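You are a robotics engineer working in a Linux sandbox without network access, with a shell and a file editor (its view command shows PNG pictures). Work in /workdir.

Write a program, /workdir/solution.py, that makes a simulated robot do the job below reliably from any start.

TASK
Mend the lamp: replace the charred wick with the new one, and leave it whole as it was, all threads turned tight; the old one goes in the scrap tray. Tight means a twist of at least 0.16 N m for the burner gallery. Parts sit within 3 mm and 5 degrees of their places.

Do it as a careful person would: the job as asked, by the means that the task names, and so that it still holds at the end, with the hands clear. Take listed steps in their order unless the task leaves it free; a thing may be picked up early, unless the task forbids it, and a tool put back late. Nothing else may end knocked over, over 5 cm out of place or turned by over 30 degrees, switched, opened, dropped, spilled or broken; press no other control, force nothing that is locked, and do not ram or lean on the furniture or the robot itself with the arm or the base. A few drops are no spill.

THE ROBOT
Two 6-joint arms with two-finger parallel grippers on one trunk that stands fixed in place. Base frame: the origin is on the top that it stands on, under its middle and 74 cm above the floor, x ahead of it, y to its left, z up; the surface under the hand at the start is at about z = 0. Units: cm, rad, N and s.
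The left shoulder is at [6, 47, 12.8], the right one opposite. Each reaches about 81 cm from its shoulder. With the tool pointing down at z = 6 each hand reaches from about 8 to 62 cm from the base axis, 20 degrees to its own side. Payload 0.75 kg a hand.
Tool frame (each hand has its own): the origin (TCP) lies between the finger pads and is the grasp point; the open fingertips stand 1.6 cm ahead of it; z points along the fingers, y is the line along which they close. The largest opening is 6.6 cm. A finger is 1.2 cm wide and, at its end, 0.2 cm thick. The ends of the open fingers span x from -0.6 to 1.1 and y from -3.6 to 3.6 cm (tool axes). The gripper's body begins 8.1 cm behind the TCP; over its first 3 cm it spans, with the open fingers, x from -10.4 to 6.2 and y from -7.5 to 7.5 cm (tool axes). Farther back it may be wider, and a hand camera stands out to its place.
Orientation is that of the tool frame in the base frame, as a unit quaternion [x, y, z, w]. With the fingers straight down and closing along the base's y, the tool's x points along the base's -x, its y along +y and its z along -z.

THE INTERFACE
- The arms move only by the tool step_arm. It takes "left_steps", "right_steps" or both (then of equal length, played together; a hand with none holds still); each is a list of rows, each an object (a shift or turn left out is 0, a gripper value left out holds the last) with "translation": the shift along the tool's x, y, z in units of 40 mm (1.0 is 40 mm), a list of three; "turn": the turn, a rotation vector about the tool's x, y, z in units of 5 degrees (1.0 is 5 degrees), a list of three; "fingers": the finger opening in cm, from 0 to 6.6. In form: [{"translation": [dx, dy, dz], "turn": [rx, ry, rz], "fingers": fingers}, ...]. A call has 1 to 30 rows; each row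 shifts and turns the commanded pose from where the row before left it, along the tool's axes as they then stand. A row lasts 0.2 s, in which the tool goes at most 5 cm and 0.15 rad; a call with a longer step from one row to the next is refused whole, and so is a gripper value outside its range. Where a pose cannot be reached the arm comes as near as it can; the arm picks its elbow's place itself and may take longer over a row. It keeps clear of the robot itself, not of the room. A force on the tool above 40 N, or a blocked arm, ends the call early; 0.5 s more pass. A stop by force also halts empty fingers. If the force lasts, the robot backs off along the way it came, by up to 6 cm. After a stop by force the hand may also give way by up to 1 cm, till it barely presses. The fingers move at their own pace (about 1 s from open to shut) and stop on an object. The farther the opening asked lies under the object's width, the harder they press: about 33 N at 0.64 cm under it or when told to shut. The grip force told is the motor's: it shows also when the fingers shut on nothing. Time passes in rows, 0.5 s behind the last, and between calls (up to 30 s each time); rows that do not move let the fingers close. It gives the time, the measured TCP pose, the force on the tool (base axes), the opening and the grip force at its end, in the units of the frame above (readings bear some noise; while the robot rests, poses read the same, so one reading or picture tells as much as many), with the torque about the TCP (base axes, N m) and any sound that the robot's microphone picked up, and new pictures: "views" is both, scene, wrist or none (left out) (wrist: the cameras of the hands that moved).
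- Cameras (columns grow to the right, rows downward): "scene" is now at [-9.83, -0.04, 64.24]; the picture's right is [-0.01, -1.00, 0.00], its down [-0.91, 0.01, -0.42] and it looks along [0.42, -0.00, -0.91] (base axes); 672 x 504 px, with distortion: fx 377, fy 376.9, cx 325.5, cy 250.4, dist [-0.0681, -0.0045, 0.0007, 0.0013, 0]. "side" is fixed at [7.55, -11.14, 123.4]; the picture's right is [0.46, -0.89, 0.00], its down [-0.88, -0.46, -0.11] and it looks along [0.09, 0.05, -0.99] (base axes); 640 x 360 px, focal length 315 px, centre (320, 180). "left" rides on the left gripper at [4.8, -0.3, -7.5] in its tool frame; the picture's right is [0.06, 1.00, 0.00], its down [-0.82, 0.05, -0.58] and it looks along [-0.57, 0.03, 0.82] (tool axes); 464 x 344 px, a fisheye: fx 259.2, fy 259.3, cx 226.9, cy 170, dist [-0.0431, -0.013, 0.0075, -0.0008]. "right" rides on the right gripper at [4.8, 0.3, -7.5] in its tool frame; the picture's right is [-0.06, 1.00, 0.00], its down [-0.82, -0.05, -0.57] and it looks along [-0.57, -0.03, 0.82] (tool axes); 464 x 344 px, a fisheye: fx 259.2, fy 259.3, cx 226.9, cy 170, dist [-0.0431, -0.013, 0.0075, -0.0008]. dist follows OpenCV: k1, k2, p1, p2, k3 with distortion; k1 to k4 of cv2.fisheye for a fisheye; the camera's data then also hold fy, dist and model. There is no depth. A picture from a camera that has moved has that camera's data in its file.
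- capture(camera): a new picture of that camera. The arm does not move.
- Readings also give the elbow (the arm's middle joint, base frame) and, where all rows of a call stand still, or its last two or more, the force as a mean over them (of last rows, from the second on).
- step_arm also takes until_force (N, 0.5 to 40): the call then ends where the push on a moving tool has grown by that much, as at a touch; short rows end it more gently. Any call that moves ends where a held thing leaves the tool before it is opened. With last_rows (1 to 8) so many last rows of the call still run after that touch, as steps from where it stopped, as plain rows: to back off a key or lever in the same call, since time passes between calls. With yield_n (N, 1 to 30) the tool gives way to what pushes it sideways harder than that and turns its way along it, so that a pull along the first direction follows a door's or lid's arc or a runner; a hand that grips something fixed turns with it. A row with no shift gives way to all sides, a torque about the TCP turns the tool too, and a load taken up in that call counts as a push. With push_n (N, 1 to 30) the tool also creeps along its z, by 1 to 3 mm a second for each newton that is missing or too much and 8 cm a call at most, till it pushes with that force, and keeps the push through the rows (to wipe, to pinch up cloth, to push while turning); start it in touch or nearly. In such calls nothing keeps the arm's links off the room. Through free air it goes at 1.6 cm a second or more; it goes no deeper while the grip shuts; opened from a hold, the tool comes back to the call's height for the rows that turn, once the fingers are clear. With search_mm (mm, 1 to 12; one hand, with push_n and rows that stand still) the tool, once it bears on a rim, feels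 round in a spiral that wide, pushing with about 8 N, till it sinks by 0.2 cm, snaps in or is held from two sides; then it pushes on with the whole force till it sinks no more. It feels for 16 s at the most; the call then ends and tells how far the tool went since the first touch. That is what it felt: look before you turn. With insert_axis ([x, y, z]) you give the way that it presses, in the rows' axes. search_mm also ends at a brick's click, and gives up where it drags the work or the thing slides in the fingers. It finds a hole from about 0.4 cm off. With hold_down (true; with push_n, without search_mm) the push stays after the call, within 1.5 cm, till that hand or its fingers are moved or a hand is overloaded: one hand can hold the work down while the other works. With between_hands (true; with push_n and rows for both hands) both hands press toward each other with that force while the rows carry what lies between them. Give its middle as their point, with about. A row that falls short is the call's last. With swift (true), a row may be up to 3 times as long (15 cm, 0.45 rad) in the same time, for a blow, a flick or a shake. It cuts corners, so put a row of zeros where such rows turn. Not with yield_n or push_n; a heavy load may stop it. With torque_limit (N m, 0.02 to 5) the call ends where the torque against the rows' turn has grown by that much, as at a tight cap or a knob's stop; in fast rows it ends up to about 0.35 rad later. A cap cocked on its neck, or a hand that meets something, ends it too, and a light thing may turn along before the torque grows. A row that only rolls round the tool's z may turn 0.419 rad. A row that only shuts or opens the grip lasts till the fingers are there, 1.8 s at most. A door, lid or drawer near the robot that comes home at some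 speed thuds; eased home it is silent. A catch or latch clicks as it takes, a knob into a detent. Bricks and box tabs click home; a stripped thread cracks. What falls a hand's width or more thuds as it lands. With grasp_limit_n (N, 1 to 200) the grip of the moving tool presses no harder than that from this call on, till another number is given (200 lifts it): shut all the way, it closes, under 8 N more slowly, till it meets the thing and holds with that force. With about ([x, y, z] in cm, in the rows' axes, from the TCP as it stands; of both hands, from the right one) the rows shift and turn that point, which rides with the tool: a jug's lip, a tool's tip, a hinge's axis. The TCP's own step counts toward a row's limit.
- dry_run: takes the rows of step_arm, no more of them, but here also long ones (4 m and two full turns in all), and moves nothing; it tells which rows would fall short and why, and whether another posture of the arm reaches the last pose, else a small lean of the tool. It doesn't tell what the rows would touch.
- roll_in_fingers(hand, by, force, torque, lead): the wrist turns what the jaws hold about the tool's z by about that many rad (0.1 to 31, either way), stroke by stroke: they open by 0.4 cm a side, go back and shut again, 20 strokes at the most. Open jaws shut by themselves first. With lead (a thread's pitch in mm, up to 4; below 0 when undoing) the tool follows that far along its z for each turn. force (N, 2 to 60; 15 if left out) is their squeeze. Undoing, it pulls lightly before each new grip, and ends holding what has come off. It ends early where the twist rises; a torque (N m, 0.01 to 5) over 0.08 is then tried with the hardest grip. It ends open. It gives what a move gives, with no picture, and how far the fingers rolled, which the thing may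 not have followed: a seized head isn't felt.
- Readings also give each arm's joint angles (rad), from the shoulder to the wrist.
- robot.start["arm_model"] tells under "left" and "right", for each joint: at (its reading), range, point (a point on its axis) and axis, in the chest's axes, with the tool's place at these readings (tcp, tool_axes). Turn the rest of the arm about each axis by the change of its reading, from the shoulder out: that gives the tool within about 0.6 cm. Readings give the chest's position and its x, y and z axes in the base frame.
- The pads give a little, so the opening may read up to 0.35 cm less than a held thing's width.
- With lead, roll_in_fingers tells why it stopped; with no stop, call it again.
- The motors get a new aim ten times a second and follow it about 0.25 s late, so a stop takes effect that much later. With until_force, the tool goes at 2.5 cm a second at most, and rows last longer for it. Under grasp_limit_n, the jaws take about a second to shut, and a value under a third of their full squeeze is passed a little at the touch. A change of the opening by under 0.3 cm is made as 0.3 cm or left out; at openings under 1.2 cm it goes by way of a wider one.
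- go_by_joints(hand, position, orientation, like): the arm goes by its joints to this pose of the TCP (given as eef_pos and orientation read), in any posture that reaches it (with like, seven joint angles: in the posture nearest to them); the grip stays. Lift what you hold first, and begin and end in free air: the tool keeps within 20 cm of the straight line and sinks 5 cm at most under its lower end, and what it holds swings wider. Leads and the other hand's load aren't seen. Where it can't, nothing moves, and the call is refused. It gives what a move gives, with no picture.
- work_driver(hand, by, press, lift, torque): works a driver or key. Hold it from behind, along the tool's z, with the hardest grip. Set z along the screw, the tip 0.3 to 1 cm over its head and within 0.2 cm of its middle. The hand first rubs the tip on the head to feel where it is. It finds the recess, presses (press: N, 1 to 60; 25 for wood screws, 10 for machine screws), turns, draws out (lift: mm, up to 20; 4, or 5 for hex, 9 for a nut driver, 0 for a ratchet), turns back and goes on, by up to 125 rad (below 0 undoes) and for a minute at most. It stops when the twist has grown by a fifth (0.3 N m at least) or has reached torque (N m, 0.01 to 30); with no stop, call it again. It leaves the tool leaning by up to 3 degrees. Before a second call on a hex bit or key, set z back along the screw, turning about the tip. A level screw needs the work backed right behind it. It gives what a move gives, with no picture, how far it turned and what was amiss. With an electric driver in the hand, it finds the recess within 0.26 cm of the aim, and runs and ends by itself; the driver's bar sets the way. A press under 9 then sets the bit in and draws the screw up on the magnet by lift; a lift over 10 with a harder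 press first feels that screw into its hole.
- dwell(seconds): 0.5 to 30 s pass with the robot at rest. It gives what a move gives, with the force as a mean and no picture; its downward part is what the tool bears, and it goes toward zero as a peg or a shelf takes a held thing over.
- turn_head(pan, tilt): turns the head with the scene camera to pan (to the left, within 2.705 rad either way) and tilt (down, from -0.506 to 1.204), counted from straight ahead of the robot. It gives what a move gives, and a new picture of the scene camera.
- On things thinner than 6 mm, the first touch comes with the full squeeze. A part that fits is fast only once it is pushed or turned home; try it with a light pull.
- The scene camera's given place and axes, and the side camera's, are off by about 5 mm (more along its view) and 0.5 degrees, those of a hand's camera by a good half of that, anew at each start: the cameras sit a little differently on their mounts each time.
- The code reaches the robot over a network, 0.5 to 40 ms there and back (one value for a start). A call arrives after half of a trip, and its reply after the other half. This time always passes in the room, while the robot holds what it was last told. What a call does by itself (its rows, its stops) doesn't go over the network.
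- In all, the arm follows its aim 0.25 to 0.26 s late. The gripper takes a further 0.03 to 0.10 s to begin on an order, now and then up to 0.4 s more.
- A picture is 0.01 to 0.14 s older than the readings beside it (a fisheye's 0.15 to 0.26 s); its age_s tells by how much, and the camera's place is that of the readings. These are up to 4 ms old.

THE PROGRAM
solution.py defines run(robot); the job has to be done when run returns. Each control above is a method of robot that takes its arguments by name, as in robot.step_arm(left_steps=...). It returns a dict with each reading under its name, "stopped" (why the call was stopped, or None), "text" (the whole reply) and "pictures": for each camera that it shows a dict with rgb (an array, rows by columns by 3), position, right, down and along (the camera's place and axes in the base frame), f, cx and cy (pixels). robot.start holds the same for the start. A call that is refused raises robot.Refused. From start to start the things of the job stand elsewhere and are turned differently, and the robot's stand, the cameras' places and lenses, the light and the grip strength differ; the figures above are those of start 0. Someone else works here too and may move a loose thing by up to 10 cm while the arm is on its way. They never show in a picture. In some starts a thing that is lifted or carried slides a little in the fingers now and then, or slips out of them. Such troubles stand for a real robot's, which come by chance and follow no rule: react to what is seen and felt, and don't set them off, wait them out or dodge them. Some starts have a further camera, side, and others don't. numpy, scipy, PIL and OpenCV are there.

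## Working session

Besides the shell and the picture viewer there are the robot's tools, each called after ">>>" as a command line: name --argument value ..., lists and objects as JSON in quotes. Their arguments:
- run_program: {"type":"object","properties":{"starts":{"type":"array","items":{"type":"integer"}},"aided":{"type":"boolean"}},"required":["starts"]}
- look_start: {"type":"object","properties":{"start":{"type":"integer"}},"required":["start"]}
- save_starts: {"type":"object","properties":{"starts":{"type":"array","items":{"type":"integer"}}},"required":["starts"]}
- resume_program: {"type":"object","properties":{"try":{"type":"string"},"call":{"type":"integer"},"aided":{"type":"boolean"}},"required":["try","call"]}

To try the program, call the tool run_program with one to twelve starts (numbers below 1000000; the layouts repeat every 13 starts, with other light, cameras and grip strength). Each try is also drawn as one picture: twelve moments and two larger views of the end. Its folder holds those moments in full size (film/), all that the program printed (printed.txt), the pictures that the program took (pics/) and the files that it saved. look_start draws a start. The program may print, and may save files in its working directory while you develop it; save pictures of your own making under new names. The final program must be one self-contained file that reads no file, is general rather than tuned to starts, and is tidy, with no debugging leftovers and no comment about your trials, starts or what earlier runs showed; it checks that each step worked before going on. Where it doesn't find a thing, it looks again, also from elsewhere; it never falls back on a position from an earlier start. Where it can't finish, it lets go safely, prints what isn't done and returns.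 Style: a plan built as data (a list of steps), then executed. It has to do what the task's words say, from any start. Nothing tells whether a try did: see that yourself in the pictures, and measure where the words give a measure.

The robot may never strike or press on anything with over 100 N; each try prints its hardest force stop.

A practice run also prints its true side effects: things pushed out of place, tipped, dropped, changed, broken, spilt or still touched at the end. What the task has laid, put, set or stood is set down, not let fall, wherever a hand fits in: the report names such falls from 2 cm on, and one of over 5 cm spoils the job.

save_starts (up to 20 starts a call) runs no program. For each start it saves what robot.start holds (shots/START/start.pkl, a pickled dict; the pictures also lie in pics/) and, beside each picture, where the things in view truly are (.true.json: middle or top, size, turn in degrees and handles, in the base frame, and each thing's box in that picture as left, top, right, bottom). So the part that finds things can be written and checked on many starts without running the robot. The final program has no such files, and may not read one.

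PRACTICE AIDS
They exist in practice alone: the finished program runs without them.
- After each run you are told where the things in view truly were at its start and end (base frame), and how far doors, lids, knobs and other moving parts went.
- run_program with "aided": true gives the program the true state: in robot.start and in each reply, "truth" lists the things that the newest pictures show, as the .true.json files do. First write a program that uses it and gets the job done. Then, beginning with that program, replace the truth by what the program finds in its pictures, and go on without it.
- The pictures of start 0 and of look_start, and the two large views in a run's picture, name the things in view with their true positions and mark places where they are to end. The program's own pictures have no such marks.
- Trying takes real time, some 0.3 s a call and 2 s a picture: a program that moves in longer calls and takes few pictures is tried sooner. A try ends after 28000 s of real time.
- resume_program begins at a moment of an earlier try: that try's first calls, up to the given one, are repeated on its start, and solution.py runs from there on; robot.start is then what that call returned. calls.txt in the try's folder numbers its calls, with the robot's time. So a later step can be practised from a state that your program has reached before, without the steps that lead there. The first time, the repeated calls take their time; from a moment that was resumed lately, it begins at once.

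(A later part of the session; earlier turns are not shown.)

```bash
cd /workdir && cat src/f_job.py | sed -n 1,330p
```

```text
# ---------------------------------------------------------------- the job

WORK_AREA = np.array([20.0, -10.0, 0.0])
LAMP_VIEWS = [(15, 30, 8, 0), (15, 18, 22, 0), (11, 27, 25, 0),      # cm back and up, degrees of lean and roll
              (8, 31, 15, 40), (6, 31, 15, -40)]
STAND_OFF = 6.0                         # cm back along the fingers, where the hand looks before it grips
MOVED_AT_MOST = 12.0                    # cm round its last place in which a thing is sought first
FINGERTIP = FINGER_EDGE[1] * [1, 0, 1]
HOLD_LEAN, HOLD_SHORT, HOLD_HEIGHT = 60, 3.6, 1.0    # how the open left fingers stand astride the lamp's foot
HOLD_FORCE = 22.0
STROKE = 150                            # degrees that the wrist rolls to either side
SWINGS = (0, -20, 20, -40, 40, -65, 65, -90, 90, -120, 120)    # degrees off the arm's heading from which the hand comes
MAKESHIFT_LEANS = np.outer((-1, 1), (5, 15, 27, 38, 50, 70, 90, 110, 130)).ravel()    # degrees off a part's axis
PROPER, STANDING, LYING, NO_GRIP = range(4)    # grips that take a part onto the lamp, or only stand or lay it down
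NUDGES = [(0, 0), (0, 0), (0.12, 0), (-0.12, 0), (0, 0.12), (0, -0.12)]


class Job:
    """What is known of the bench, and the steps of the job. The right hand works; the left one steadies the lamp."""

    def __init__(self, robot):
        self.robot = robot
        self.left, self.right = Arm(robot, 'left'), Arm(robot, 'right')
        self.left.other, self.right.other = self.right, self.left
        self.cameras = [camera for camera in ('scene', 'side') if camera in robot.start['pictures']]
        self.pans = (-0.7, 0.4, -0.2) if 'head pan, tilt' in robot.start else ()
        self.bench = self.lamp = self.tray = self.leaflet = self.holder = None
        self.mounted = [OLD_WICK, GALLERY, SPREADER, CHIMNEY, SHADE]
        self.loose = {}                          # part: its Pose on the bench
        self.held = self.in_hand = None          # the right hand's part, and its Pose in the tool frame
        self.grade, self.gripped = PROPER, 0.0   # the kind of that grip, and what the jaws read at first
        self.steadied = None                     # the lamp's place and the left arm's order when that pressed
        self.unwound = 0.0                       # degrees by which the gallery is undone
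        self.offsets = {}                        # part: how far aside of its seat it was seen on the lamp

    def pose_of(self, part):
        if part is self.held:
            return self.in_hand.out_of(*self.right.pose())
        return self.loose.get(part) or self.seat_of(part)

    def seat_of(self, part):
        risen = THREAD_PITCH * np.clip(self.unwound / 360, 0, THREAD_TURNS) * (part is GALLERY)
        return self.lamp.moved((part.home + risen) * UP)

    def note(self, part, loose=None, in_hand=None):
        """Keep in mind that a part is now loose, or in the hand, or else on the lamp."""
        self.mounted = [other for other in self.mounted if other is not part] + [part] * (not (loose or in_hand))
        self.loose = {other: pose for other, pose in {**self.loose, part: loose}.items() if pose}
        if in_hand or self.held is part:
            self.held, self.in_hand = in_hand and part, in_hand

    def lose(self, part):
        """Keep in mind that a part has fallen somewhere near where it was."""
        self.note(part, loose=part.shape.resting(flat(part.middle(self.pose_of(part))), 90, 0))

    def has_dropped(self):
        return self.held and self.right.opening < self.gripped - 0.8

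    # ------------------------------------------------------------ looking

    def overviews(self):
        """New wide pictures, from one place after another."""
        for camera in self.cameras:
            yield Picture(self.robot.capture(camera=camera)['pictures'][camera])
        for pan in self.pans:
            yield Picture(self.robot.turn_head(pan=pan, tilt=1.15)['pictures']['scene'])

    def scan(self, picture):
        """Find in a wide picture the things that are not known yet, and follow those that were moved."""
        def find(shape, known, first_guess, radius, others=()):
            guess, radius = (known.foot, MOVED_AT_MOST) if known else (first_guess, radius)
            seen = sight(picture, shape, [Pose(flat(guess), UP)], radius, others, tilt=0.3)
            place = flat(seen.at(shape.height / 2))
            return Pose(place, UP) if seen.share > 0.72 and (not known or norm(place - guess) > 2.5) else known

        score, *where = find_sheet(picture, LEAFLET_SHEET, WORK_AREA, 55, range(-150, -29, 6))
        if score > 0.55 and (not self.leaflet or score > 0.7 and norm(where[0] - self.leaflet[0]) > 2):
            self.leaflet = where
        self.lamp = find(self.lamp_shape(), self.lamp, WORK_AREA, 32, self.round_about(self.left))
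        if self.lamp is None:
            return
        if self.bench is None:
            self.bench = find_bench(picture, self.lamp.foot)
        self.find_tray(picture)
        lamp = [(self.lamp_shape(), self.lamp)]
        self.holder = find(HOLDER, self.holder, self.lamp.foot + [0, 15, 0], 25, lamp)
        if NEW_WICK not in self.mounted + [self.held]:
            wick = find(NEW_WICK.shape, self.loose.get(NEW_WICK), WORK_AREA, 42, lamp)
            if wick:
                self.note(NEW_WICK, loose=wick)

    def find_tray(self, picture):
        """Tell whether the tray is seen. Less is asked of the match where the tray stood before."""
        picture = self.room(self.right, ['tray', 'lamp']).screening(picture, self.bench)
        centre = self.tray[0] if self.tray else WORK_AREA
        for radius, least in [(MOVED_AT_MOST, 0.48), (1.5, 0.3)] if self.tray else [(40, 0.45)]:
            score, *where = find_pattern(picture, TRAY_PATTERN, centre, radius, TRAY_FLOOR, self.bench)
            if score > least:
                if picture.fisheye or not self.tray or norm(where[0] - centre) > 2.5:
                    self.tray = where
                return True
        return False

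    def lamp_shape(self):
        return WHOLE_LAMP if SHADE in self.mounted else BASE

    def round_about(self, arm, but=None):
        """The (shape, pose) of the parts on the open lamp and in the hand, which hide things in its pictures."""
        parts = [] if SHADE in self.mounted else self.mounted + [self.held] * (arm is self.right)
        return [(part.shape, self.pose_of(part)) for part in parts if part not in (None, but)]

    def see_lamp(self, arm, picture):
        """The lamp in a hand's picture, near where it was or else farther off."""
        shape, others = self.lamp_shape(), self.round_about(arm)
        seen = fit_shape(picture, shape, self.lamp, others, 12, tilt=1.5)
        for radius in (3, MOVED_AT_MOST):
            if seen.share < 0.65 or seen.count < 80:
                seen = sight(picture, shape, [self.lamp], radius, others if radius < 5 else [], 0.7, 1.5)
        if seen.share < 0.5 or seen.count < 60:
            raise Trouble('the lamp is not seen where it stood')
        if arm is self.right:
            self.lamp = seen.upright(13.5)
        return seen

    def see_part(self, part, picture, radius=1.0, guesses=None, tilt=2.0):
        """A part near where it is thought to be, or None."""
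        guesses = guesses or [self.pose_of(part).moved(rise * UP) for rise in (0, -0.4, 0.4)]
        others = self.round_about(self.right, part) + [(BASE, self.lamp)]
        seen = sight(picture, part.shape, guesses, radius, others, 0.7, tilt)
        if part is SPREADER:                     # its top is blank, unlike any side of it
            seen.share -= unevenness(picture, seen, 0.7 * part.shape.radius, part.shape.height)
        least = 0.5 if part is CHIMNEY and part is self.held else 0.62
        return seen if seen.share > least and seen.count > 35 else None

    def see_held(self, picture):
        """Check that the part is still in the hand, and measure how it sits there: it may have slid or tipped."""
        part, (place, frame) = self.held, self.right.pose()
        if self.has_dropped():
            raise Trouble(f'the {part.name} has slipped out of the fingers')
        if self.grade != PROPER:
            return
        slid = [self.pose_of(part).moved(rise * UP) for rise in (0, -0.5, 0.5, -1.0, -1.5)]
        seen = self.see_part(part, picture, 0.8, slid, 4.0)
        if seen is None or seen.share < 0.75:
            tipped = [pose.tipped(angle * frame[:, 1], part.grip) for pose in slid for angle in (-0.18, 0.18)]
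            seen = self.see_part(part, picture, 0.8, slid + tipped, 4.0)
        if seen is None:
            self.grade = STANDING
            raise Trouble(f'the {part.name} is not seen well in the fingers')
        self.note(part, in_hand=seen.into(place, frame))

    def view_from(self, arm, places, frames):
        """A hand's picture from the first of the poses that it can get to, or None."""
        for place, frame in zip(places, frames):
            if self.route_to(arm, place, frame):
                self.travel(arm, place, frame)
                return arm.look()
        return None

    def view_lamp(self, arm, centre, back, height, lean, roll):
        """A hand's picture of the whole lamp, or None."""
        heading = arm.chain.heading(centre)
        places = flat(centre) + height * UP - np.outer(back + np.arange(0, 12, 2), level(heading))
        frames = tool_frame(np.full(len(places), heading), lean, roll)
        fine = self.ease(arm, places, frames, self.room(arm)) > 2
        return self.view_from(arm, places[fine], frames[fine])

    def view_from_above(self, centre, height, swing=0):
        """The right hand's picture of a place, if it can be from a swing (degrees) off the arm's heading; or None."""
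        arm, (asides, rises) = self.right, combinations(range(-100, 101, 25), range(0, 13, 4)).T
        azimuths, heights = arm.chain.heading(centre) + swing + asides, height + rises[:, None]
        places, frames = centre + heights * UP - (0.55 * heights - 2) * level(azimuths), tool_frame(azimuths, 10)
        merits = self.ease(arm, places, frames, self.room(arm))
        best = np.argsort(0.01 * np.abs(asides) + 0.1 * rises - merits)[:4]
        return self.view_from(arm, places[best[merits[best] > -1]], frames[best[merits[best] > -1]])

    def view_tray(self):
        """Find the scrap tray from close by."""
        for height in (15, 22, 15):
            before = self.tray[0]
            picture = self.view_from_above(before, height)
            if picture and self.find_tray(picture) and norm(self.tray[0] - before) < 3:
                return picture
        raise Trouble('the scrap tray is not seen where it stood')

    def seek(self, part, centre, radius):
        """How a part rests within a radius of a place on the bench or on the lamp, by three pictures; or None."""
        shape, perched, wide = part.fallen or part.shape, bool(centre[2] > 5), radius > 10
        height = 20 if perched else 22 if wide else shape.height + 8
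        pictures = list(filter(None, [self.view_from_above(centre, height, swing) for swing in (0, -75, 75)]))
        if len(pictures) < 2:
            return None
        room = self.room(self.right, [part, 'lamp' if perched else 'tray' if centre[2] else None])
        pictures = [room.screening(picture, self.bench) for picture in pictures]
        rests = [(rise * UP, tilt, yaw) for tilt in (part.perches if perched else part.rests)
                 for yaw in (range(0, 360, 20) if tilt % 180 else [0]) for rise in ((-3, 0, 3) if perched else [0])]
        if part is CHIMNEY:
            rests = [(*place + rise, *turn) for place in disc_points(centre, radius, 1.5) for rise, *turn in rests]
            spread = (0.8, 0.8, 0.1 + 0.7 * perched, 8 * perched, 10)
            score, pose = sight_glass(pictures, shape, np.array(rests), spread)
            return pose if score > 0.06 else None
        guesses = [shape.resting(centre + rise, *turn) for rise, *turn in rests]
        score, pose = sight_in_all(pictures, shape, guesses, radius)
        if wide and score > 1.3:
            return self.seek(part, flat(part.middle(pose)), 4)
        return pose if score > 1.65 else None

    def sightings(self, part):
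        """What is found of a part in one place after another: on the lamp, where it was, and ever farther off."""
        last, seat = flat(part.middle(self.loose[part])), self.seat_of(part)
        if part.perches and not self.loose[part].stands():
            yield self.seek(part, self.lamp.at(13), 8)
        elif norm(last - self.lamp.foot) < 3:
            picture = self.view_from_above(seat.foot, 12)
            yield picture and self.see_part(part, picture, 1.0, [seat])
        if part is not CHIMNEY:
            yield self.seek(part, last, 4)
        centres = [centre for centre in disc_points(last, 75, 24)
                   if depth_in(self.bench, centre) > -3 and 15 < norm(centre - flat(self.right.chain.shoulder)) < 68]
        for centre in sorted(centres, key=lambda centre: norm(centre - last)):
            yield self.seek(part, centre, 19)
            if not part.perches and norm(centre - self.tray[0]) < 17:
                yield self.seek(part, self.tray[0] + TRAY_FLOOR * UP, 5)

    def search_for(self, part):
        """Find a part that has fallen, or that is not where it was."""
        self.leave_lamp()
        pose = next(filter(None, self.sightings(part)), None)
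        if pose is None:
            raise Trouble(f'the {part.name} is not found')
        self.note(part, loose=pose.upright(part.grip) if pose.stands() else pose)
        if pose.stands() and norm(pose.foot - self.seat_of(part).foot) < 1.2:
            self.note(part)

    # ------------------------------------------------------------ getting about

    def room(self, arm, but=()):
        room = Room()
        for each in (self.left, self.right):
            room.add_cylinders(each.chain.shoulder, ARM_STAND)
        room.add_balls(*arm.other.chain.balls(arm.other.q, arm.other.opening))
        if self.lamp and 'lamp' not in but:
            room.add_cylinders(self.lamp.foot, BASE_BULK)
            for part in self.mounted:
                room.add_cylinders(self.lamp.foot, bulk_of(part.shape, part.home))
        for part, pose in self.loose.items():
            if part not in but and pose.stands():
                room.add_cylinders(pose.foot, bulk_of(part.shape, pose.foot[2]))
            elif part not in but:
                room.add_balls(*np.split(balls_of(part.shape, pose) + [0, 0, 0, 0.7], [3], 1))
        if self.holder:
            room.add_cylinders(self.holder.foot, bulk_of(HOLDER))
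        for name, size in (('leaflet', LEAFLET_PRISM), ('tray', TRAY_PRISM)):
            if getattr(self, name) and name not in but:
                room.hulls.append(prism(*getattr(self, name), *size))
        return room

    def route_to(self, arm, place, frame):
        goal, miss = arm.chain.posture(place, frame)
        load = balls_of(self.held.shape, self.in_hand) if self.held and arm is self.right else ()
        return plan_route(arm, goal, self.room(arm), load) if miss < 0.3 else None

    def travel(self, arm, place, frame):
        corners = self.route_to(arm, place, frame)
        if corners is None:
            raise Trouble(f'the {arm.side} arm finds no clear way to {np.round(place)}')
        arm.follow(eased_path(arm.q, corners, 2.5))

    def stand_clear(self, arm):
        self.travel(arm, flat(arm.chain.shoulder) + [24, 0, 36], tool_frame(0, 20))

    def ease(self, arm, places, frames, room, floor=True):
        """How well poses suit an arm: their clearance in cm, less if it is stretched or its wrist straight."""
        q, miss = arm.chain.posture(places, frames)
        centres, radii = arm.chain.balls(q, OPEN)
        gap = room.clearance(centres, radii, floor)
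        stretch = norm(places - 20 * frames[..., 2] - arm.chain.shoulder, axis=-1)
        merit = np.minimum(gap, 3) - 0.5 * np.maximum(stretch - 56, 0) - 8 * np.maximum(0.3 - np.abs(q[..., 4]), 0)
        return np.where((miss < 0.3) & (centres[..., 2] > radii - 0.3).all(-1), merit, -99)

    def hand_for(self, spot, swing=0):
        """The tool's pose that rests the held part on a spot: upright if the grip allows it, else on its side."""
        azimuth, tilt = self.right.chain.heading(spot) + swing, 0
        lean = np.degrees(np.arctan2(-self.in_hand.axis[0], -self.in_hand.axis[2]))
        if self.grade == LYING:
            tilt = np.sign(lean) * min(self.held.rests, key=lambda rest: abs(rest - 90))
        pose, frame = self.held.shape.resting(spot, tilt, azimuth), tool_frame(azimuth, lean - tilt)
        frame = turn_onto(frame @ self.in_hand.axis, pose.axis) @ frame
        return pose.foot - frame @ self.in_hand.foot, frame

    def way_to(self, part, pose, spare=0.0):
        """The grade of the best grip on a part, with so many cm to spare, and the hand's frame for it."""
        arm, heading = self.right, self.right.chain.heading(pose.foot)
        room = self.room(arm, [part, 'lamp'] if part in self.mounted else [part])

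        def merits_of(frames):
            places = part.held_from(pose, frames)
            near, far = (self.ease(arm, places - back * frames[..., 2], frames, room, False) for back in (0, STAND_OFF))
            return np.minimum(near, far) - spare

        leans, swings = combinations(part.leans, SWINGS).T
        frames, over = tool_frame(heading + swings, leans), tool_frame(arm.chain.heading(self.lamp.foot), leans)
        high = self.ease(arm, part.held_from(self.lamp.moved((part.entry + 1.5) * UP), over), over, Room())
        merits = np.minimum(high, merits_of(frames)) - 99 * (not pose.stands())
        best = np.argmax(merits - 0.03 * leans - 0.012 * np.abs(swings))
        options = [(merits[best] - 0.4, PROPER, frames[best]), (-2.2, NO_GRIP, None)]
        if merits[best] < 0.2 and part not in self.mounted:
            leans, swings = combinations(MAKESHIFT_LEANS, range(0, 360, 10)).T
            frames = frame_along(pose.axis) @ tool_frame(swings, leans)
            grades = np.where(np.abs(leans) > 50, LYING, STANDING)
            fit = (frames[:, 2, 2] < -0.55) & (np.abs(frames[:, 2, 1]) < 0.3)
            fit &= (grades == STANDING) | (part is not SHADE)
            frames, grades, merits = frames[fit], grades[fit], merits_of(frames[fit])
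            odd = 1 + frames[:, 2, 2] + np.abs(frames[:, 2, 1]) + 0.2 * (1 - frames[..., 1] @ level(heading + 90))
            options += zip(np.minimum(merits, 1.2 + 0.2 * merits) - grades - 0.5 * odd, grades, frames)
        return max(options, key=lambda option: option[0])[1:]

    def way_to_foot(self):
        """The pose from which the left hand best reaches for the lamp's foot."""
        arm, options = self.left, []
        room = self.room(arm, ['lamp'])
        for swing in range(-40, 41, 8):
            azimuth = arm.chain.heading(self.lamp.foot) + swing
            frame, inward = tool_frame(azimuth, HOLD_LEAN), level(azimuth)
            tips = flat(self.lamp.foot) + [HOLD_HEIGHT * UP - HOLD_SHORT * inward, 4 * UP - 10 * inward]
            places = tips - frame @ FINGERTIP
            merit = self.ease(arm, places, np.array([frame] * 2), room, False).min()
            options.append((merit - 0.015 * abs(swing), places[1], frame))
        return max(options, key=lambda option: option[0])[1:]
```

```bash
cd /workdir && cat src/f_job.py | sed -n 330,900p
```

```text
    def free_spots(self, swing):
        """The (worth, spot, swing) at which the held part would be in the way of nothing still to be done."""
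        arm, part = self.right, self.held
        headings, reaches = combinations(np.arange(15, 130, 2.5), np.arange(20, 66, 1.5)).T
        turns = turn_by(np.radians(headings)[:, None] * UP)
        spots = flat(arm.chain.shoulder) + reaches[:, None] * turns[..., 0]
        room, needed = self.room(arm), self.room(arm)
        needed.add_cylinders(self.lamp.foot, [(9, 0, 11), (13, 11, 40)])
        needed.add_balls(*self.left.chain.balls(self.left.chain.posture(*self.way_to_foot())[0], OPEN))
        visits = [self.tray[0]] + [pose.foot for other, pose in self.loose.items() if other is NEW_WICK]
        for centre in visits:
            needed.add_cylinders(centre, [(5, 0, 5), (11, 5, 40)])
        ahead = flat(arm.chain.shoulder) + [40, 0, 0]
        place, frame = self.hand_for(ahead, swing)
        body = balls_of(part.shape, self.in_hand.out_of(place - ahead, frame))[:, :3]
        body = np.linspace(body, body.mean(0), 3, endpoint=False).reshape(-1, 3)
        bodies = spots[:, None] + body @ np.swapaxes(turns, 1, 2)
        merit = np.minimum(np.minimum(needed.clearance(bodies, 0, False), 3), depth_in(self.bench, bodies).min(1))
        spots, turns, reaches, merit = (values[merit > 0] for values in (spots, turns, reaches, merit))
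        places, frames = spots + turns @ (place - ahead), turns @ frame
        for shift in (0, 6 * UP, -STAND_OFF * frames[..., 2]) if len(spots) else ():
            merit = np.minimum(merit, self.ease(arm, places + shift, frames, room, False))
        apart = np.minimum(cdist(spots, visits).min(1), 35)
        awkward = 0.005 * np.abs(reaches - 42) + 1.5 * (spots[:, 0] < 12) * (spots[:, 1] > -18) + 0.004 * abs(swing)
        worth = merit + 0.003 * part.shape.height * apart - awkward
        return [(worth[i], spots[i], swing) for i in np.flatnonzero(merit > 0.3)]

    def free_spot(self):
        """The best (spot, swing) for the held part; from there a makeshift grip must be changed for a better one."""
        swings = range(-135, 136, 45) if self.grade != PROPER else [0]
        options = [option for swing in swings for option in self.free_spots(swing)]
        while options:
            _, spot, swing = max(options, key=lambda option: option[0])
            place, frame = self.hand_for(spot, swing)
            pose = self.in_hand.out_of(place, frame)
            better = self.grade == PROPER or self.way_to(self.held, pose, 0.8)[0] < self.grade
            if better and self.route_to(self.right, place + 3.5 * UP, frame):
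                return spot, swing
            options = [option for option in options if norm(option[1] - spot) > 6 or option[2] != swing]
        raise Trouble(f'there is no room for the {self.held.name}')

    # ------------------------------------------------------------ taking and leaving parts

    def locate(self, part, picture):
        """Where a part stands, by a close picture; None if it does not stand there."""
        if part in self.mounted:
            self.see_lamp(self.right, picture)
            return (self.see_part(part, picture) if part in (SHADE, CHIMNEY) else None) or self.seat_of(part)
        if not self.loose[part].stands():
            return None
        seen = self.see_part(part, picture, 2.0) or self.see_part(part, picture, MOVED_AT_MOST)
        if seen:
            self.note(part, loose=seen.upright(part.grip))
        return self.loose[part] if seen else None

    def approach(self, part):
        """Bring the open hand before a part; its pose as seen from there, and the grade and frame of the grip."""
        arm, missing = self.right, not self.pose_of(part).stands()
        for _ in range(4):
            if missing:
                self.search_for(part)
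            if part in self.mounted and part not in (SHADE, CHIMNEY):
                self.steady_lamp()
            expected = self.pose_of(part)
            grade, frame = self.way_to(part, expected)
            if grade == NO_GRIP:
                raise Trouble(f'the hand cannot get at the {part.name}')
            self.travel(arm, part.held_from(expected, frame) - STAND_OFF * frame[:, 2], frame)
            pose = self.locate(part, arm.look()) or (expected if missing else None)
            missing = pose is None
            if pose and norm(pose.at(part.grip) - expected.at(part.grip)) < 2:
                return pose, frame, grade
        raise Trouble(f'the {part.name} does not stay where it is seen')

    def grip(self, part, pose, frame, grade=PROPER):
        """Close the hand on a part, coming along the fingers."""
        arm, place = self.right, part.held_from(pose, frame)
        arm.move(place - 2.5 * frame[:, 2], frame, within=0.15)
        if part in self.loose and grade == PROPER and not self.see_part(part, arm.look()):
            arm.move(place - STAND_OFF * frame[:, 2], frame)
            raise Trouble(f'the {part.name} is no longer before the fingers')
        arm.move(place, frame, pace=0.5, within=0.1)
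        arm.jaws(0, part.squeeze)
        self.grade, self.gripped = grade, arm.opening
        if arm.opening < 0.9 or (abs(arm.opening - part.width) > 0.45 and grade != LYING):
            if part in self.mounted and part is not GALLERY:
                self.lose(part)
            raise Trouble(f'the jaws read {arm.opening} cm on the {part.name}')

    def let_go(self):
        arm = self.right
        arm.relax()
        arm.jaws(OPEN)
        place, frame = arm.pose()
        arm.move(place - 2.5 * frame[:, 2], frame, pace=0.5)
        arm.move(place - STAND_OFF * frame[:, 2], frame)

    def pull(self, most):
        """Draw upward with a force that grows to so many newtons; tells whether the gripped part came free."""
        arm = self.right
        arm.heard, (place, frame) = '', arm.pose()
        for force in np.arange(4.5, most, 1.5):
            arm.press(place + 0.04 * force * UP, frame, 0.5 * force * UP)
            if arm.pose()[0][2] > place[2] + 0.5 or arm.force[2] < -35:
                break
        if arm.heard or (arm.pose()[0][2] > place[2] + 0.5 and arm.force[2] > -15):
            return True
        arm.move(place, frame, pace=0.3, learn=False)
        return False

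    def lift(self, part, pose, most=32):
        """Lift the gripped part from that pose till it is clear; tells whether it came."""
        arm = self.right
        place, frame = arm.pose()
        if pose.stands() and norm(flat(pose.foot - self.lamp.foot)) < 3 and not self.pull(most):
            self.note(part)
            return False
        self.note(part, in_hand=pose.into(place, frame))
        lowest = balls_of(part.shape, pose)[:, 2].min() - self.lamp.foot[2]
        rise = max(part.entry + 1.5 - lowest, 1) if lowest > 5 else 2.5
        for height in np.linspace(0, rise, int(rise / 2.6) + 2)[1:]:
            if place[2] + height > arm.pose()[0][2]:
                arm.move(place + height * UP, frame, pace=0.5, within=0.2)
        self.see_held(arm.look())
        return True

    def fetch(self, part):
        """Take a part, wherever it is, and lift it clear. From a makeshift grip it is put down and taken anew."""
        for _ in range(5):
            if self.held is not part:
                pose, frame, grade = self.approach(part)
                self.grip(part, pose, frame, grade)
                if not self.lift(part, pose):
                    raise Trouble(f'the {part.name} does not come off')
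            if self.grade == PROPER:
                return
            self.put_held_down()
        raise Trouble(f'the {part.name} cannot be taken the right way')

    def set_down(self, spot, swing=0):
        """Rest the held part on a spot, by touch. How it sits in a makeshift grip is not known well."""
        arm, part, proper = self.right, self.held, self.grade == PROPER
        self.travel(arm, *self.hand_for(spot + 3.5 * UP, swing))
        self.see_held(arm.look())
        place, frame = self.hand_for(spot, swing)
        early, late = (1.2, 2.0) if proper else (3.0, max(place[2] - spot[2] - 1.8, 0.8))
        arm.move(place + (early + 0.3) * UP, frame, within=0.4)
        past = arm.feel_down(place, frame, 0.2 - early, late)
        if proper and not -early < past < late:
            raise Trouble(f'the {part.name} does not meet the bench where it should')
        self.note(part, loose=self.pose_of(part).moved(past * UP))
        self.let_go()

    def put_held_down(self):
        if self.held:
            self.set_down(*self.free_spot())

    def line_up(self, part, aside):
        """Bring the held part over the lamp's axis, both measured in the same picture."""
        arm = self.right
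        self.travel(arm, *self.hand_for(self.lamp.at(part.entry + 1.8)))
        for _ in range(3):
            picture = arm.look()
            self.see_held(picture)
            if part is not SHADE:
                self.see_lamp(arm, picture)
            place, frame = self.hand_for(self.lamp.at(part.entry + 1.5) + aside)
            off = norm(place - arm.pose()[0])
            arm.move(place, frame, pace=0.6, within=0.12)
            if off < 0.7:
                break

    def seat(self, part, aside):
        """Lower the held part onto its seat; where it catches, try again. The gallery first has to go over the wick."""
        arm, onto = self.right, self.offsets[NEW_WICK] if part is GALLERY else aside
        for nudge in NUDGES:
            self.line_up(part, onto + flat(nudge))
            over, seat = arm.pose(), self.seat_of(part).foot
            clear = part is not GALLERY or arm.feel_down(*self.hand_for(seat + onto + flat(nudge)), -1.0, -1.4) > -1.4
            if clear and arm.feel_down(*self.hand_for(seat + aside + flat(nudge)), -0.5, 1.5) > -0.5:
                return self.note(part)
            arm.move(*over, pace=0.5, learn=False)
        raise Trouble(f'the {part.name} catches on its way down')

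    def snap_home(self):
        """Press the gripped spreader down till its catch is heard."""
        arm = self.right
        arm.heard, (place, frame) = '', arm.pose()
        for force in range(8, 38, 2):
            arm.press(arm.pose()[0] * UP + flat(place), frame, -force * UP)
            if arm.heard or arm.force[2] > 34:
                break
        if not arm.heard:
            raise Trouble('the flame spreader does not snap home')

    def misfit(self, part):
        """How far (a vector) and by how many degrees a part on the lamp sits off its place."""
        arm = self.right
        for view in [None] * (part is not SHADE) + LAMP_VIEWS[:1] + LAMP_VIEWS[:1:-1]:
            picture = self.view_lamp(arm, self.lamp.foot, *view) if view else arm.look()
            if picture is None:
                continue
            lamp = self.see_lamp(arm, picture)
            if part is SHADE:
                cover = [(each.shape, lamp.moved(each.home * lamp.axis)) for each in (SHADE, GALLERY)]
                self.lamp = fit_shape(picture, BASE, lamp, cover, 6, (1, 1, 0.05), 0.2).upright(13.5)
                seen = fit_shape(picture, part.shape, self.seat_of(part), [(BASE, self.lamp)], 8, (1, 1, 0.05), 3)
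            else:
                seen = self.see_part(part, picture)
            if seen and seen.share > 0.55:
                return part.middle(seen) - part.middle(self.seat_of(part)), seen.tilt()
        raise Trouble(f'the {part.name} is not seen on the lamp')

    def stroke(self, sense):
        """Take the gallery with the wrist rolled right back; gives a function that turns it to an angle."""
        arm = self.right
        self.steady_lamp()
        for _ in range(2):
            before, frame = self.lamp, tool_frame(arm.chain.heading(self.lamp.foot), 0, -sense * STROKE)
            self.travel(arm, self.seat_of(GALLERY).at(GALLERY.grip + STAND_OFF), frame)
            self.see_lamp(arm, arm.look())
            if norm(self.lamp.foot - before.foot) < 1.5:
                break
        self.grip(GALLERY, self.seat_of(GALLERY), frame)
        (place, frame), unwound, height = arm.pose(), self.unwound, self.seat_of(GALLERY).foot[2]

        def turn_to(angle):
            self.unwound = unwound - sense * angle
            rise = self.seat_of(GALLERY).foot[2] - height
            arm.follow(arm.line(place + rise * UP, frame @ turn_by(np.radians(sense * angle) * UP), 1.5), learn=False)
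            return sense * arm.torque[2]

        return turn_to

    # ------------------------------------------------------------ the steps

    def survey(self):
        self.scan(Picture(self.robot.start['pictures']['scene']))
        for arm in (self.left, self.right):
            arm.swing(arm.q)
            arm.jaws(OPEN)
            self.stand_clear(arm)
        for picture in self.overviews():
            self.bench = None
            self.scan(picture)
            if self.lamp and self.tray and self.leaflet and NEW_WICK in self.loose:
                return
        raise Trouble('the lamp, the scrap tray, the leaflet and the new wick are not all found')

    def calibrate(self, side):
        """Look at the lamp from several sides to learn how the arm truly stands."""
        arm, views, landmark = getattr(self, side), [], self.lamp.at(18)
        for view in LAMP_VIEWS:
            picture = self.view_lamp(arm, landmark, *view)
            if picture is None:
                continue
            if not views:
                arm.find_mount(picture)
                picture = arm.placed(picture)
            guesses = [Pose(flat(landmark) + rise * UP, UP) for rise in (0, -1.5, 1.5)]
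            seen = sight(picture, WHOLE_LAMP, guesses, 4 if views else 7, (), 1.0, 6)
            if seen.share > 0.6:
                views.append((arm.q, Pose(seen.at(18), seen.axis).into(*arm.pose())))
                found = arm.calibrate(views, landmark)
        if len(views) < 3:
            raise Trouble(f'the {side} camera does not see the lamp')
        if arm is self.right:
            self.lamp = Pose(flat(found), UP)
        self.stand_clear(arm)

    def steady_lamp(self):
        """Press the open left fingers on the lamp's foot, astride its stem, unless they still press there."""
        arm = self.left
        if self.steadied and norm(self.steadied[0] - self.lamp.foot) < 0.8 and self.steadied[1] is arm.order:
            return
        self.free_lamp()
        for _ in range(2):
            place, frame = self.way_to_foot()
            self.travel(arm, place, frame)
            foot = self.see_lamp(arm, arm.look()).upright(4).foot
            if norm(foot - self.lamp.foot) < 2.5:
                break
            self.lamp = Pose(flat(foot), UP)
        place = foot + HOLD_HEIGHT * UP - HOLD_SHORT * flat(frame[:, 2]) / norm(frame[:2, 2]) - frame @ FINGERTIP
        self.steadied = (self.lamp.foot, None)
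        arm.move(place + 0.5 * UP - 2.5 * frame[:, 2], frame, within=0.15)
        arm.move(place + 0.7 * UP, frame, pace=0.5, within=0.12)
        if abs(arm.feel_down(place, frame, -0.6, 0.8)) > 0.6:
            raise Trouble("the left fingers do not meet the lamp's foot")
        for share in (0.5, 0.8, 1.0):
            arm.press(arm.pose()[0] * UP + flat(place), frame, -share * HOLD_FORCE * UP)
        if arm.force[2] < 0.6 * HOLD_FORCE:
            raise Trouble("the left fingers do not press on the lamp's foot")
        self.steadied = (self.lamp.foot, arm.order)

    def free_lamp(self):
        arm = self.left
        if self.steadied:
            self.steadied = None
            arm.relax()
            place, frame = arm.pose()
            arm.move(place + 0.5 * UP - 2.5 * frame[:, 2], frame, pace=0.5, learn=False)
            arm.move(place - 7 * frame[:, 2], frame)

    def leave_lamp(self):
        self.free_lamp()
        self.stand_clear(self.left)

    def put_aside(self, part):
        self.fetch(part)
        self.scan(next(self.overviews()))
        self.put_held_down()
        if not self.locate(part, self.right.look()):
            raise Trouble(f'the {part.name} does not stand where it was put')

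    def unscrew(self, part):
        """Turn the gallery off its thread, and lift it."""
        while part in self.mounted:
            if self.unwound > 360 * (THREAD_TURNS + 4):
                raise Trouble('the gallery does not come off its thread')
            turn_to = self.stroke(-1)
            for angle in [10, 20] + list(range(30, 2 * STROKE + 1, 30)):
                if turn_to(angle) > 1.2:
                    raise Trouble('the gallery resists')
            pose = Pose(self.right.pose()[0] - part.grip * UP, UP)
            if self.unwound < 360 * THREAD_TURNS + 60 or not self.lift(part, pose, 12):
                self.let_go()

    def scrap(self, part):
        """Stand a part in the middle of the scrap tray, unless it is seen in the tray."""
        for _ in range(3):
            picture = None if self.held else self.view_tray()
            if part in self.loose and not self.locate(part, picture):
                self.search_for(part)
            if part in self.loose and norm(flat(part.middle(self.loose[part])) - self.tray[0]) < 5:
                return
            self.fetch(part)
            self.scan(next(self.overviews()))
            self.set_down(self.tray[0] + TRAY_FLOOR * UP)
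        raise Trouble(f'the {part.name} is not seen in the scrap tray')

    def put_on(self, part):
        """Seat a part on the lamp and measure how it sits; if badly, seat it anew."""
        aside = -part.drift * level(self.right.chain.heading(self.lamp.foot))
        for _ in range(3):
            self.fetch(part)
            if part is GALLERY:
                self.unwound = 360 * THREAD_TURNS
            if part is SPREADER:
                self.steady_lamp()
            self.seat(part, aside)
            if part is SPREADER:
                self.snap_home()
            self.let_go()
            off, tilt = self.misfit(part)
            self.offsets[part] = np.clip(flat(off), -0.15, 0.15)
            print(f'  it sits {10 * norm(off):.1f} mm and {tilt:.1f} degrees off its place')
            if norm(off) < part.slack and tilt < 3:
                return
            aside -= np.clip(flat(off), -0.25, 0.25)
        if norm(off) > 0.3 or tilt > 5:
            raise Trouble(f'the {part.name} does not sit in its place')

    def tighten(self, part):
        """Screw the gallery down till the twist has grown by TIGHT over what it takes to run."""
        running, twist = [], 0.0
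        while twist < TIGHT:
            if self.unwound < -360 * 3:
                raise Trouble('the gallery does not get tight')
            turn_to, angle = self.stroke(1), 0
            while angle < 2 * STROKE and twist < TIGHT:
                angle += 2 if twist > 0.1 or angle < 10 else 5 if self.unwound < 360 else 10
                running.append(turn_to(angle))
                twist = running[-1] - np.clip(np.median(running), 0.1, 0.2)
            self.let_go()
        early, self.unwound = self.unwound > 360, 0.0
        off, tilt = self.misfit(part)
        print(f'  the twist is {twist:.2f} N m; it sits {10 * norm(off):.1f} mm and {tilt:.1f} degrees off its place')
        if early or norm(off) > 0.3 or tilt > 5:
            raise Trouble('the gallery has stuck before its seat')

    def finish(self):
        self.stand_clear(self.right)

    # ------------------------------------------------------------ troubles

    def recover(self):
        """After a trouble: get the right hand free, trust its grip no more, and look the bench over."""
        arm, part = self.right, self.held
        arm.relax()
        if self.has_dropped():
            self.lose(part)
        self.grade = max(self.grade, STANDING)
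        if not (self.held and self.lift(part, self.pose_of(part))) and arm.opening < OPEN - 0.2:
            self.let_go()
        if self.steadied:
            self.steadied = (self.lamp.foot, None)
        self.scan(next(self.overviews()))


PLAN = [
    ('find the things', Job.survey),
    ('gauge the right arm', Job.calibrate, 'right'),
    ('gauge the left arm', Job.calibrate, 'left'),
    ('take the shade off', Job.put_aside, SHADE),
    ('take the chimney off', Job.put_aside, CHIMNEY),
    ("hold the lamp's foot", Job.steady_lamp),
    ('pull the flame spreader out', Job.put_aside, SPREADER),
    ('unscrew the burner gallery', Job.unscrew, GALLERY),
    ('put the burner gallery aside', Job.put_aside, GALLERY),
    ('put the charred wick in the scrap tray', Job.scrap, OLD_WICK),
    ('fit the new wick', Job.put_on, NEW_WICK),
    ('put the burner gallery on', Job.put_on, GALLERY),
    ('screw the burner gallery tight', Job.tighten, GALLERY),
    ('press the flame spreader in', Job.put_on, SPREADER),
    ("let go of the lamp's foot", Job.leave_lamp),
    ('put the chimney on', Job.put_on, CHIMNEY),
    ('put the shade on', Job.put_on, SHADE),
    ('see that the charred wick is still in the tray', Job.scrap, OLD_WICK),
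    ('stand clear', Job.finish),
]
GIVING_UP = [
    ('put down what is in the hand', Job.put_held_down),
    ("let go of the lamp's foot", Job.leave_lamp),
    ('stand clear', Job.finish),
]
ATTEMPTS = 4


def tried(job, action, *arguments):
    try:
        action(job, *arguments)
        return True
    except (Trouble, job.robot.Refused) as trouble:
        print(f'  {trouble}')
        return False


def carry_out(job, title, action, *arguments):
    """Do one step, with fresh attempts where it fails; tells whether it is done."""
    print(title)
    for _ in range(ATTEMPTS):
        if tried(job, action, *arguments):
            return True
        tried(job, Job.recover)
    return False


def run(robot):
    job = Job(robot)
    for index, step in enumerate(PLAN):
        if not carry_out(job, *step):
            for last_step in GIVING_UP:
                carry_out(job, *last_step)
            print('NOT DONE:', '; '.join(title for title, *_ in PLAN[index:]))
            return
    print('The lamp is mended.')
```

```bash
cd /workdir && sed -i 's/else 5 if self.unwound < 360 else 10/else 5 if self.unwound < 150 else 10/' src/f_job.py && dev/mk.sh final && cat dev/mock.py | head -80 && cat dev/harness.py | head -80; nproc
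```

```text
"""kinematic dry run of the plan on saved starts"""
from lib import *
import os, time, traceback
P=load_src(); UP=P.UP; norm=np.linalg.norm
def shot(s):
    st=pickle.load(open(f'/workdir/shots/{s}/start.pkl','rb'))
    return st,{t['name']:t for f in glob.glob(f'/workdir/shots/{s}/pics/*.true.json') for t in json.load(open(f))['things']}
class Robot:
    class Refused(Exception): pass
    def __init__(self,st): self.start=st
_scan=P.Job.scan
def scanned(s,job,st,tr,fresh=False):
    f=f'/workdir/shots/{s}/scan2.pkl'
    if fresh or not os.path.exists(f):
        _scan(job,P.Picture(st['pictures']['scene']))
        w=job.loose.get(P.NEW_WICK)
        pickle.dump((job.lamp and job.lamp.foot,job.bench,job.leaflet,job.tray,job.holder and job.holder.foot,w and w.foot),open(f,'wb'))
    lamp,job.bench,job.leaflet,job.tray,h,w=pickle.load(open(f,'rb'))
    job.lamp=None if lamp is None else P.Pose(lamp,UP); job.holder=None if h is None else P.Pose(h,UP)
    if w is not None: job.loose[P.NEW_WICK]=P.Pose(w,UP)
S=dict(rows=0,log=[])
def follow(self,path,learn=True):
    S['rows']+=len(path)+4.5; self.q=self.order=path[-1].copy(); self.force=np.array([0,0,20.]); self.torque=np.array([0,0,.15+(S['job'].unwound<0)*.4])
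def jaws(self,o,squeeze=200):
    self.opening=o if o else (S['part'].width if self.side=='right' else 0); S['rows']+=12
def feel(self,goal,frame,touch,beyond):
    self.follow(self.line(goal-min(beyond+.1,0)*UP,frame,.2)); return min(beyond+.1,0.)
def press(self,place,frame,force): self.heard='x'
P.Arm.follow=follow; P.Arm.jaws=jaws; P.Arm.look=lambda s:'pic'; P.Arm.feel_down=feel; P.Arm.press=press
P.Job.see_lamp=lambda s,a,p:s.lamp
P.Job.see_part=lambda s,part,*a,**k:P.Sighting(*list(vars(s.pose_of(part)).values())[:2],100,1.)
P.fit_shape=lambda pic,sh,pose,*a,f=P.fit_shape,**k:P.Sighting(pose.foot,pose.axis,100,1.) if pic=='pic' else f(pic,sh,pose,*a,**k)
P.Job.scan=lambda s,p:None; P.Job.overviews=lambda s:iter(['pic'])
_ft=P.Job.find_tray; P.Job.find_tray=lambda s,p:True if p=='pic' else _ft(s,p)
P.print=lambda *a:None
_grip=P.Job.grip
def grip(s,part,*a): S['part']=part; _grip(s,part,*a)
P.Job.grip=grip
_route=P.plan_route
def route(arm,goal,room,load):
    t=time.time(); S['last']=(arm,goal,room,load); r=_route(arm,goal,room,load)
    if r is None or S.get('quiet'): return r
    path=np.array(P.eased_path(arm.q,r,1.0)); g=room.clearance(*arm.chain.balls(path,arm.opening,load))
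    S['log'].append(f"{arm.side[0]}{len(r)}:{g.min():.1f}"+(f"/{time.time()-t:.0f}s" if time.time()-t>2 else '')); return r
P.plan_route=route
_spot=P.Job.free_spot
def spot(s):
    t=time.time(); S['quiet']=1; r=_spot(s); S['quiet']=0; S['log'].append(f'spot({r[0][0]:.0f},{r[0][1]:.0f},s{r[1]})'+(f'/{time.time()-t:.0f}s' if time.time()-t>4 else '')); return r
P.Job.free_spot=spot
_way=P.Job.way_to
def way(s,part,pose,*a):
    g,f=_way(s,part,pose,*a)
    if not S.get('quiet'): S['log'].append('way(none)' if f is None else f"way(g{g},l{np.degrees(np.arctan2(-f[2,0],-f[2,2])):.0f},s{(np.degrees(np.arctan2(-f[0,1],f[1,1]))-s.right.chain.heading(pose.foot)+180)%360-180:.0f})")
    return g,f
P.Job.way_to=way
def play(s,verbose=True,fresh=False,change=None):
    st,tr=shot(s); job=P.Job(Robot(st)); scanned(s,job,st,tr,fresh); S['job']=job; S['rows']=0
    e=lambda a,n:None if a is None else (a[:2]-np.array(tr[n]['centre'][:2])).round(1) if n in tr else a[:2]
    w=job.loose.get(P.NEW_WICK)
    print('START',s,'lamp',job.lamp and job.lamp.foot[:2],e(job.lamp and job.lamp.foot,'lamp base'),'wick',e(w and w.foot,'new wick'),'tray',e(job.tray and job.tray[0],'scrap tray'),'holder',e(job.holder and job.holder.foot,'wooden holder'),'leaflet',job.leaflet)
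    if w is None: job.loose[P.NEW_WICK]=P.Pose(P.flat(tr['new wick']['centre']),UP)
    if job.tray is None: job.tray=[P.flat(tr['scrap tray']['centre']),tr['scrap tray']['yaw']]
    for index,(title,action,*args) in enumerate(P.PLAN):
        S['log']=[]
        if change: change(job,index)
        try:
            if action is P.Job.survey:
                for a in (job.left,job.right): job.stand_clear(a)
            elif action is P.Job.calibrate:
                a=getattr(job,args[0]); n=sum(job.view_lamp(a,job.lamp.at(18),*v) is not None for v in P.LAMP_VIEWS)
                S['log'].append(f'views={n}'); job.stand_clear(a)
            else: action(job,*args)
        except P.Trouble as t:
            print('  FAIL',title,t,' '.join(S['log'])); return False
        if verbose: print('  ',title[:28].ljust(28),' '.join(S['log']))
    print('   ok',int(S['rows']*.2),'s'); return True
if __name__=='__main__':
    for s in sys.argv[2:]: play(int(s),'v' in sys.argv[1],'f' in sys.argv[1])


# ======================= dev harness (not part of the final program) =======================
import pickle, sys, types, io, traceback, builtins, time as _time
np.set_printoptions(precision=2, suppress=True, linewidth=220)
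_m = types.ModuleType('prog'); sys.modules['prog'] = _m
for _k, _c in list(globals().items()):
    if isinstance(_c, type) and _c.__module__ == __name__:
        _c.__module__ = 'prog'; setattr(_m, _k, _c)
_PARTS = {p.name: p for p in (SHADE, CHIMNEY, SPREADER, GALLERY, OLD_WICK, NEW_WICK)}
_TN = {'shade': 'lamp shade', 'chimney': 'lamp chimney'}
_D = dict(pics=[], moves=[], step='', truth={}, quiet=0, text=[], index=0, short=[], wide=[])
def _say(text): _D['text'].append(text)
def print(*a):
    text = ' '.join(map(str, a)); _say('>> ' + text)
    if text.startswith('  '):
        text = text.strip().replace('it sits ', '').replace(' degrees off its place', 'deg').replace(' mm and ', 'mm/')
        _D['short'].append(f"[{_D['index']}] {text}")
class _Robot:
    def __init__(self, robot, n): self._r, self.n, self.start, self.Refused = robot, n, robot.start, robot.Refused
    def __getattr__(self, k):
        if k.startswith('_'): raise AttributeError(k)
        def call(**kw):
            self.n += 1
            r = getattr(self._r, k)(**kw); _D['r'] = r
            if r.get('pictures'): _D['truth'] = {t['name']: t for t in r.get('truth') or []}
            if r.get('stopped') or r.get('heard'): _say(f"     [{self.n}] t={r.get('t')} {k} stopped={r.get('stopped')} heard={r.get('heard')}")
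            if STOP_AT_DROP and 'left the tool' in str(r.get('stopped')) and not _D.get('dropped'):
                _D['dropped'] = r; raise _Dropped()
            return r
        return call
class _Dropped(BaseException): pass
STOP_AT_DROP = False
def _after_drop(job):
    r = _D['dropped']; job.right.read(r); job.left.read(r); part = job.held; _D['step'] = 'drop'
    b = io.BytesIO(); _P(b).dump(job); pickle.dump((job.robot.n, _D['index'], b.getvalue()), open('state_drop.pkl', 'wb'))
    where = job.pose_of(part).foot if part else job.right.pose()[0]
    print(f"  DROP {part and part.name} at call {job.robot.n} foot {where} lamp {job.lamp.foot}")
    job.right.look(); job.held = None; job.right.jaws(OPEN)
    job.leave_lamp(); job.view_from_above(flat(where), 24)
    t = part and _D['truth'].get(_TN.get(part.name, part.name)); print('  lies', t and (t['centre'], t['tilt']))
    if t: job.view_from_above(flat(t['centre']), t['centre'][2] + 16)
    job.stand_clear(job.right); list(job.overviews())
def _name(shape):
    return 'lamp' if shape in (BASE, WHOLE_LAMP) else 'holder' if shape is HOLDER else next((p.name for p in _PARTS.values() if shape in (p.shape, p.fallen)), '?')
def _report(kind, picture, shape, pose, s):
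    n = _name(shape); t = _D['truth'].get('lamp base' if n == 'lamp' else _TN.get(n, n)); h = 7 if n == 'lamp' else shape.height/2
    tr = f" | err {s.at(h)-t['centre']} true tilt {t['tilt']}" if t and 'centre' in t else ''
    _say(f"     {kind} #{len(_D['pics'])-1} {n}: at {s.at(h)} moved {s.at(h)-pose.at(h)} tilt {np.degrees(s.axis[:2])} n={s.count} share={s.share:.2f}{tr}")
    if _D['pics'] and picture.rgb is _D['pics'][-1]['pic'].rgb: _D['pics'][-1]['fits'].append((n, shape is WHOLE_LAMP, s, picture.place, picture.frame))
_sight, _fit = sight, fit_shape
def sight(picture, shape, guesses, *a, **k):
    _D['quiet'] += 1; s = _sight(picture, shape, guesses, *a, **k); _D['quiet'] -= 1
    _report(f'sight{a[0]}', picture, shape, guesses[0], s); return s
def fit_shape(picture, shape, pose, *a, **k):
    s = _fit(picture, shape, pose, *a, **k)
    if not _D['quiet']: _report('fit', picture, shape, pose, s)
    return s
_pattern = find_pattern
def find_pattern(*a):
    r = _pattern(*a); t = _D['truth'].get('scrap tray') if a[1] is TRAY_PATTERN else None
    _say(f"     pattern {'tray' if a[1] is TRAY_PATTERN else 'leaflet'} {float(r[0]):.2f} {r[1]} {r[2]}" + (f" | err {(r[1]-t['centre'])[:2]} yaw {t.get('yaw')}" if t else '')); return r
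def _wrap(cls, name, after):
    f = getattr(cls, name)
    def g(self, *a, **k):
        r = f(self, *a, **k); after(self, r, *a, **k); return r
    setattr(cls, name, g)
def _keep(pic, side, tool=None, mount=None):
    job = _D['job']
    _D['pics'].append(dict(pic=copy.copy(pic), side=side, step=_D['step'], truth=_D['truth'], fits=[], tool=tool, mount=mount, call=job.robot.n,
                           held=job.held and job.held.name, mounted=[p.name for p in job.mounted]))
_wrap(Arm, 'look', lambda s, pic: _keep(pic, s.side, s.pose(), s.mount))
_overviews = Job.overviews
def _overviews_logged(self):
    for pic in _overviews(self):
        _keep(pic, 'wide'); yield pic
Job.overviews = _overviews_logged
_wrap(Arm, 'move', lambda s, r, place, *a, **k: VERBOSE and _say(f"     [{s.robot.n}] {s.side} move {place} err {(s.pose()[0]-place)*10} mm F {s.force}"))
_wrap(Arm, 'jaws', lambda s, r, *a: _say(f"     [{s.robot.n}] {s.side} jaws {a} -> {s.opening} F {s.force}"))
_wrap(Arm, 'feel_down', lambda s, r, goal, frame, *a: _say(f"     [{s.robot.n}] {s.side} feel {a} past {r:.2f} off {(s.pose()[0]-goal+r*UP)*10} mm F {s.force} w {s.opening}"))
2
```

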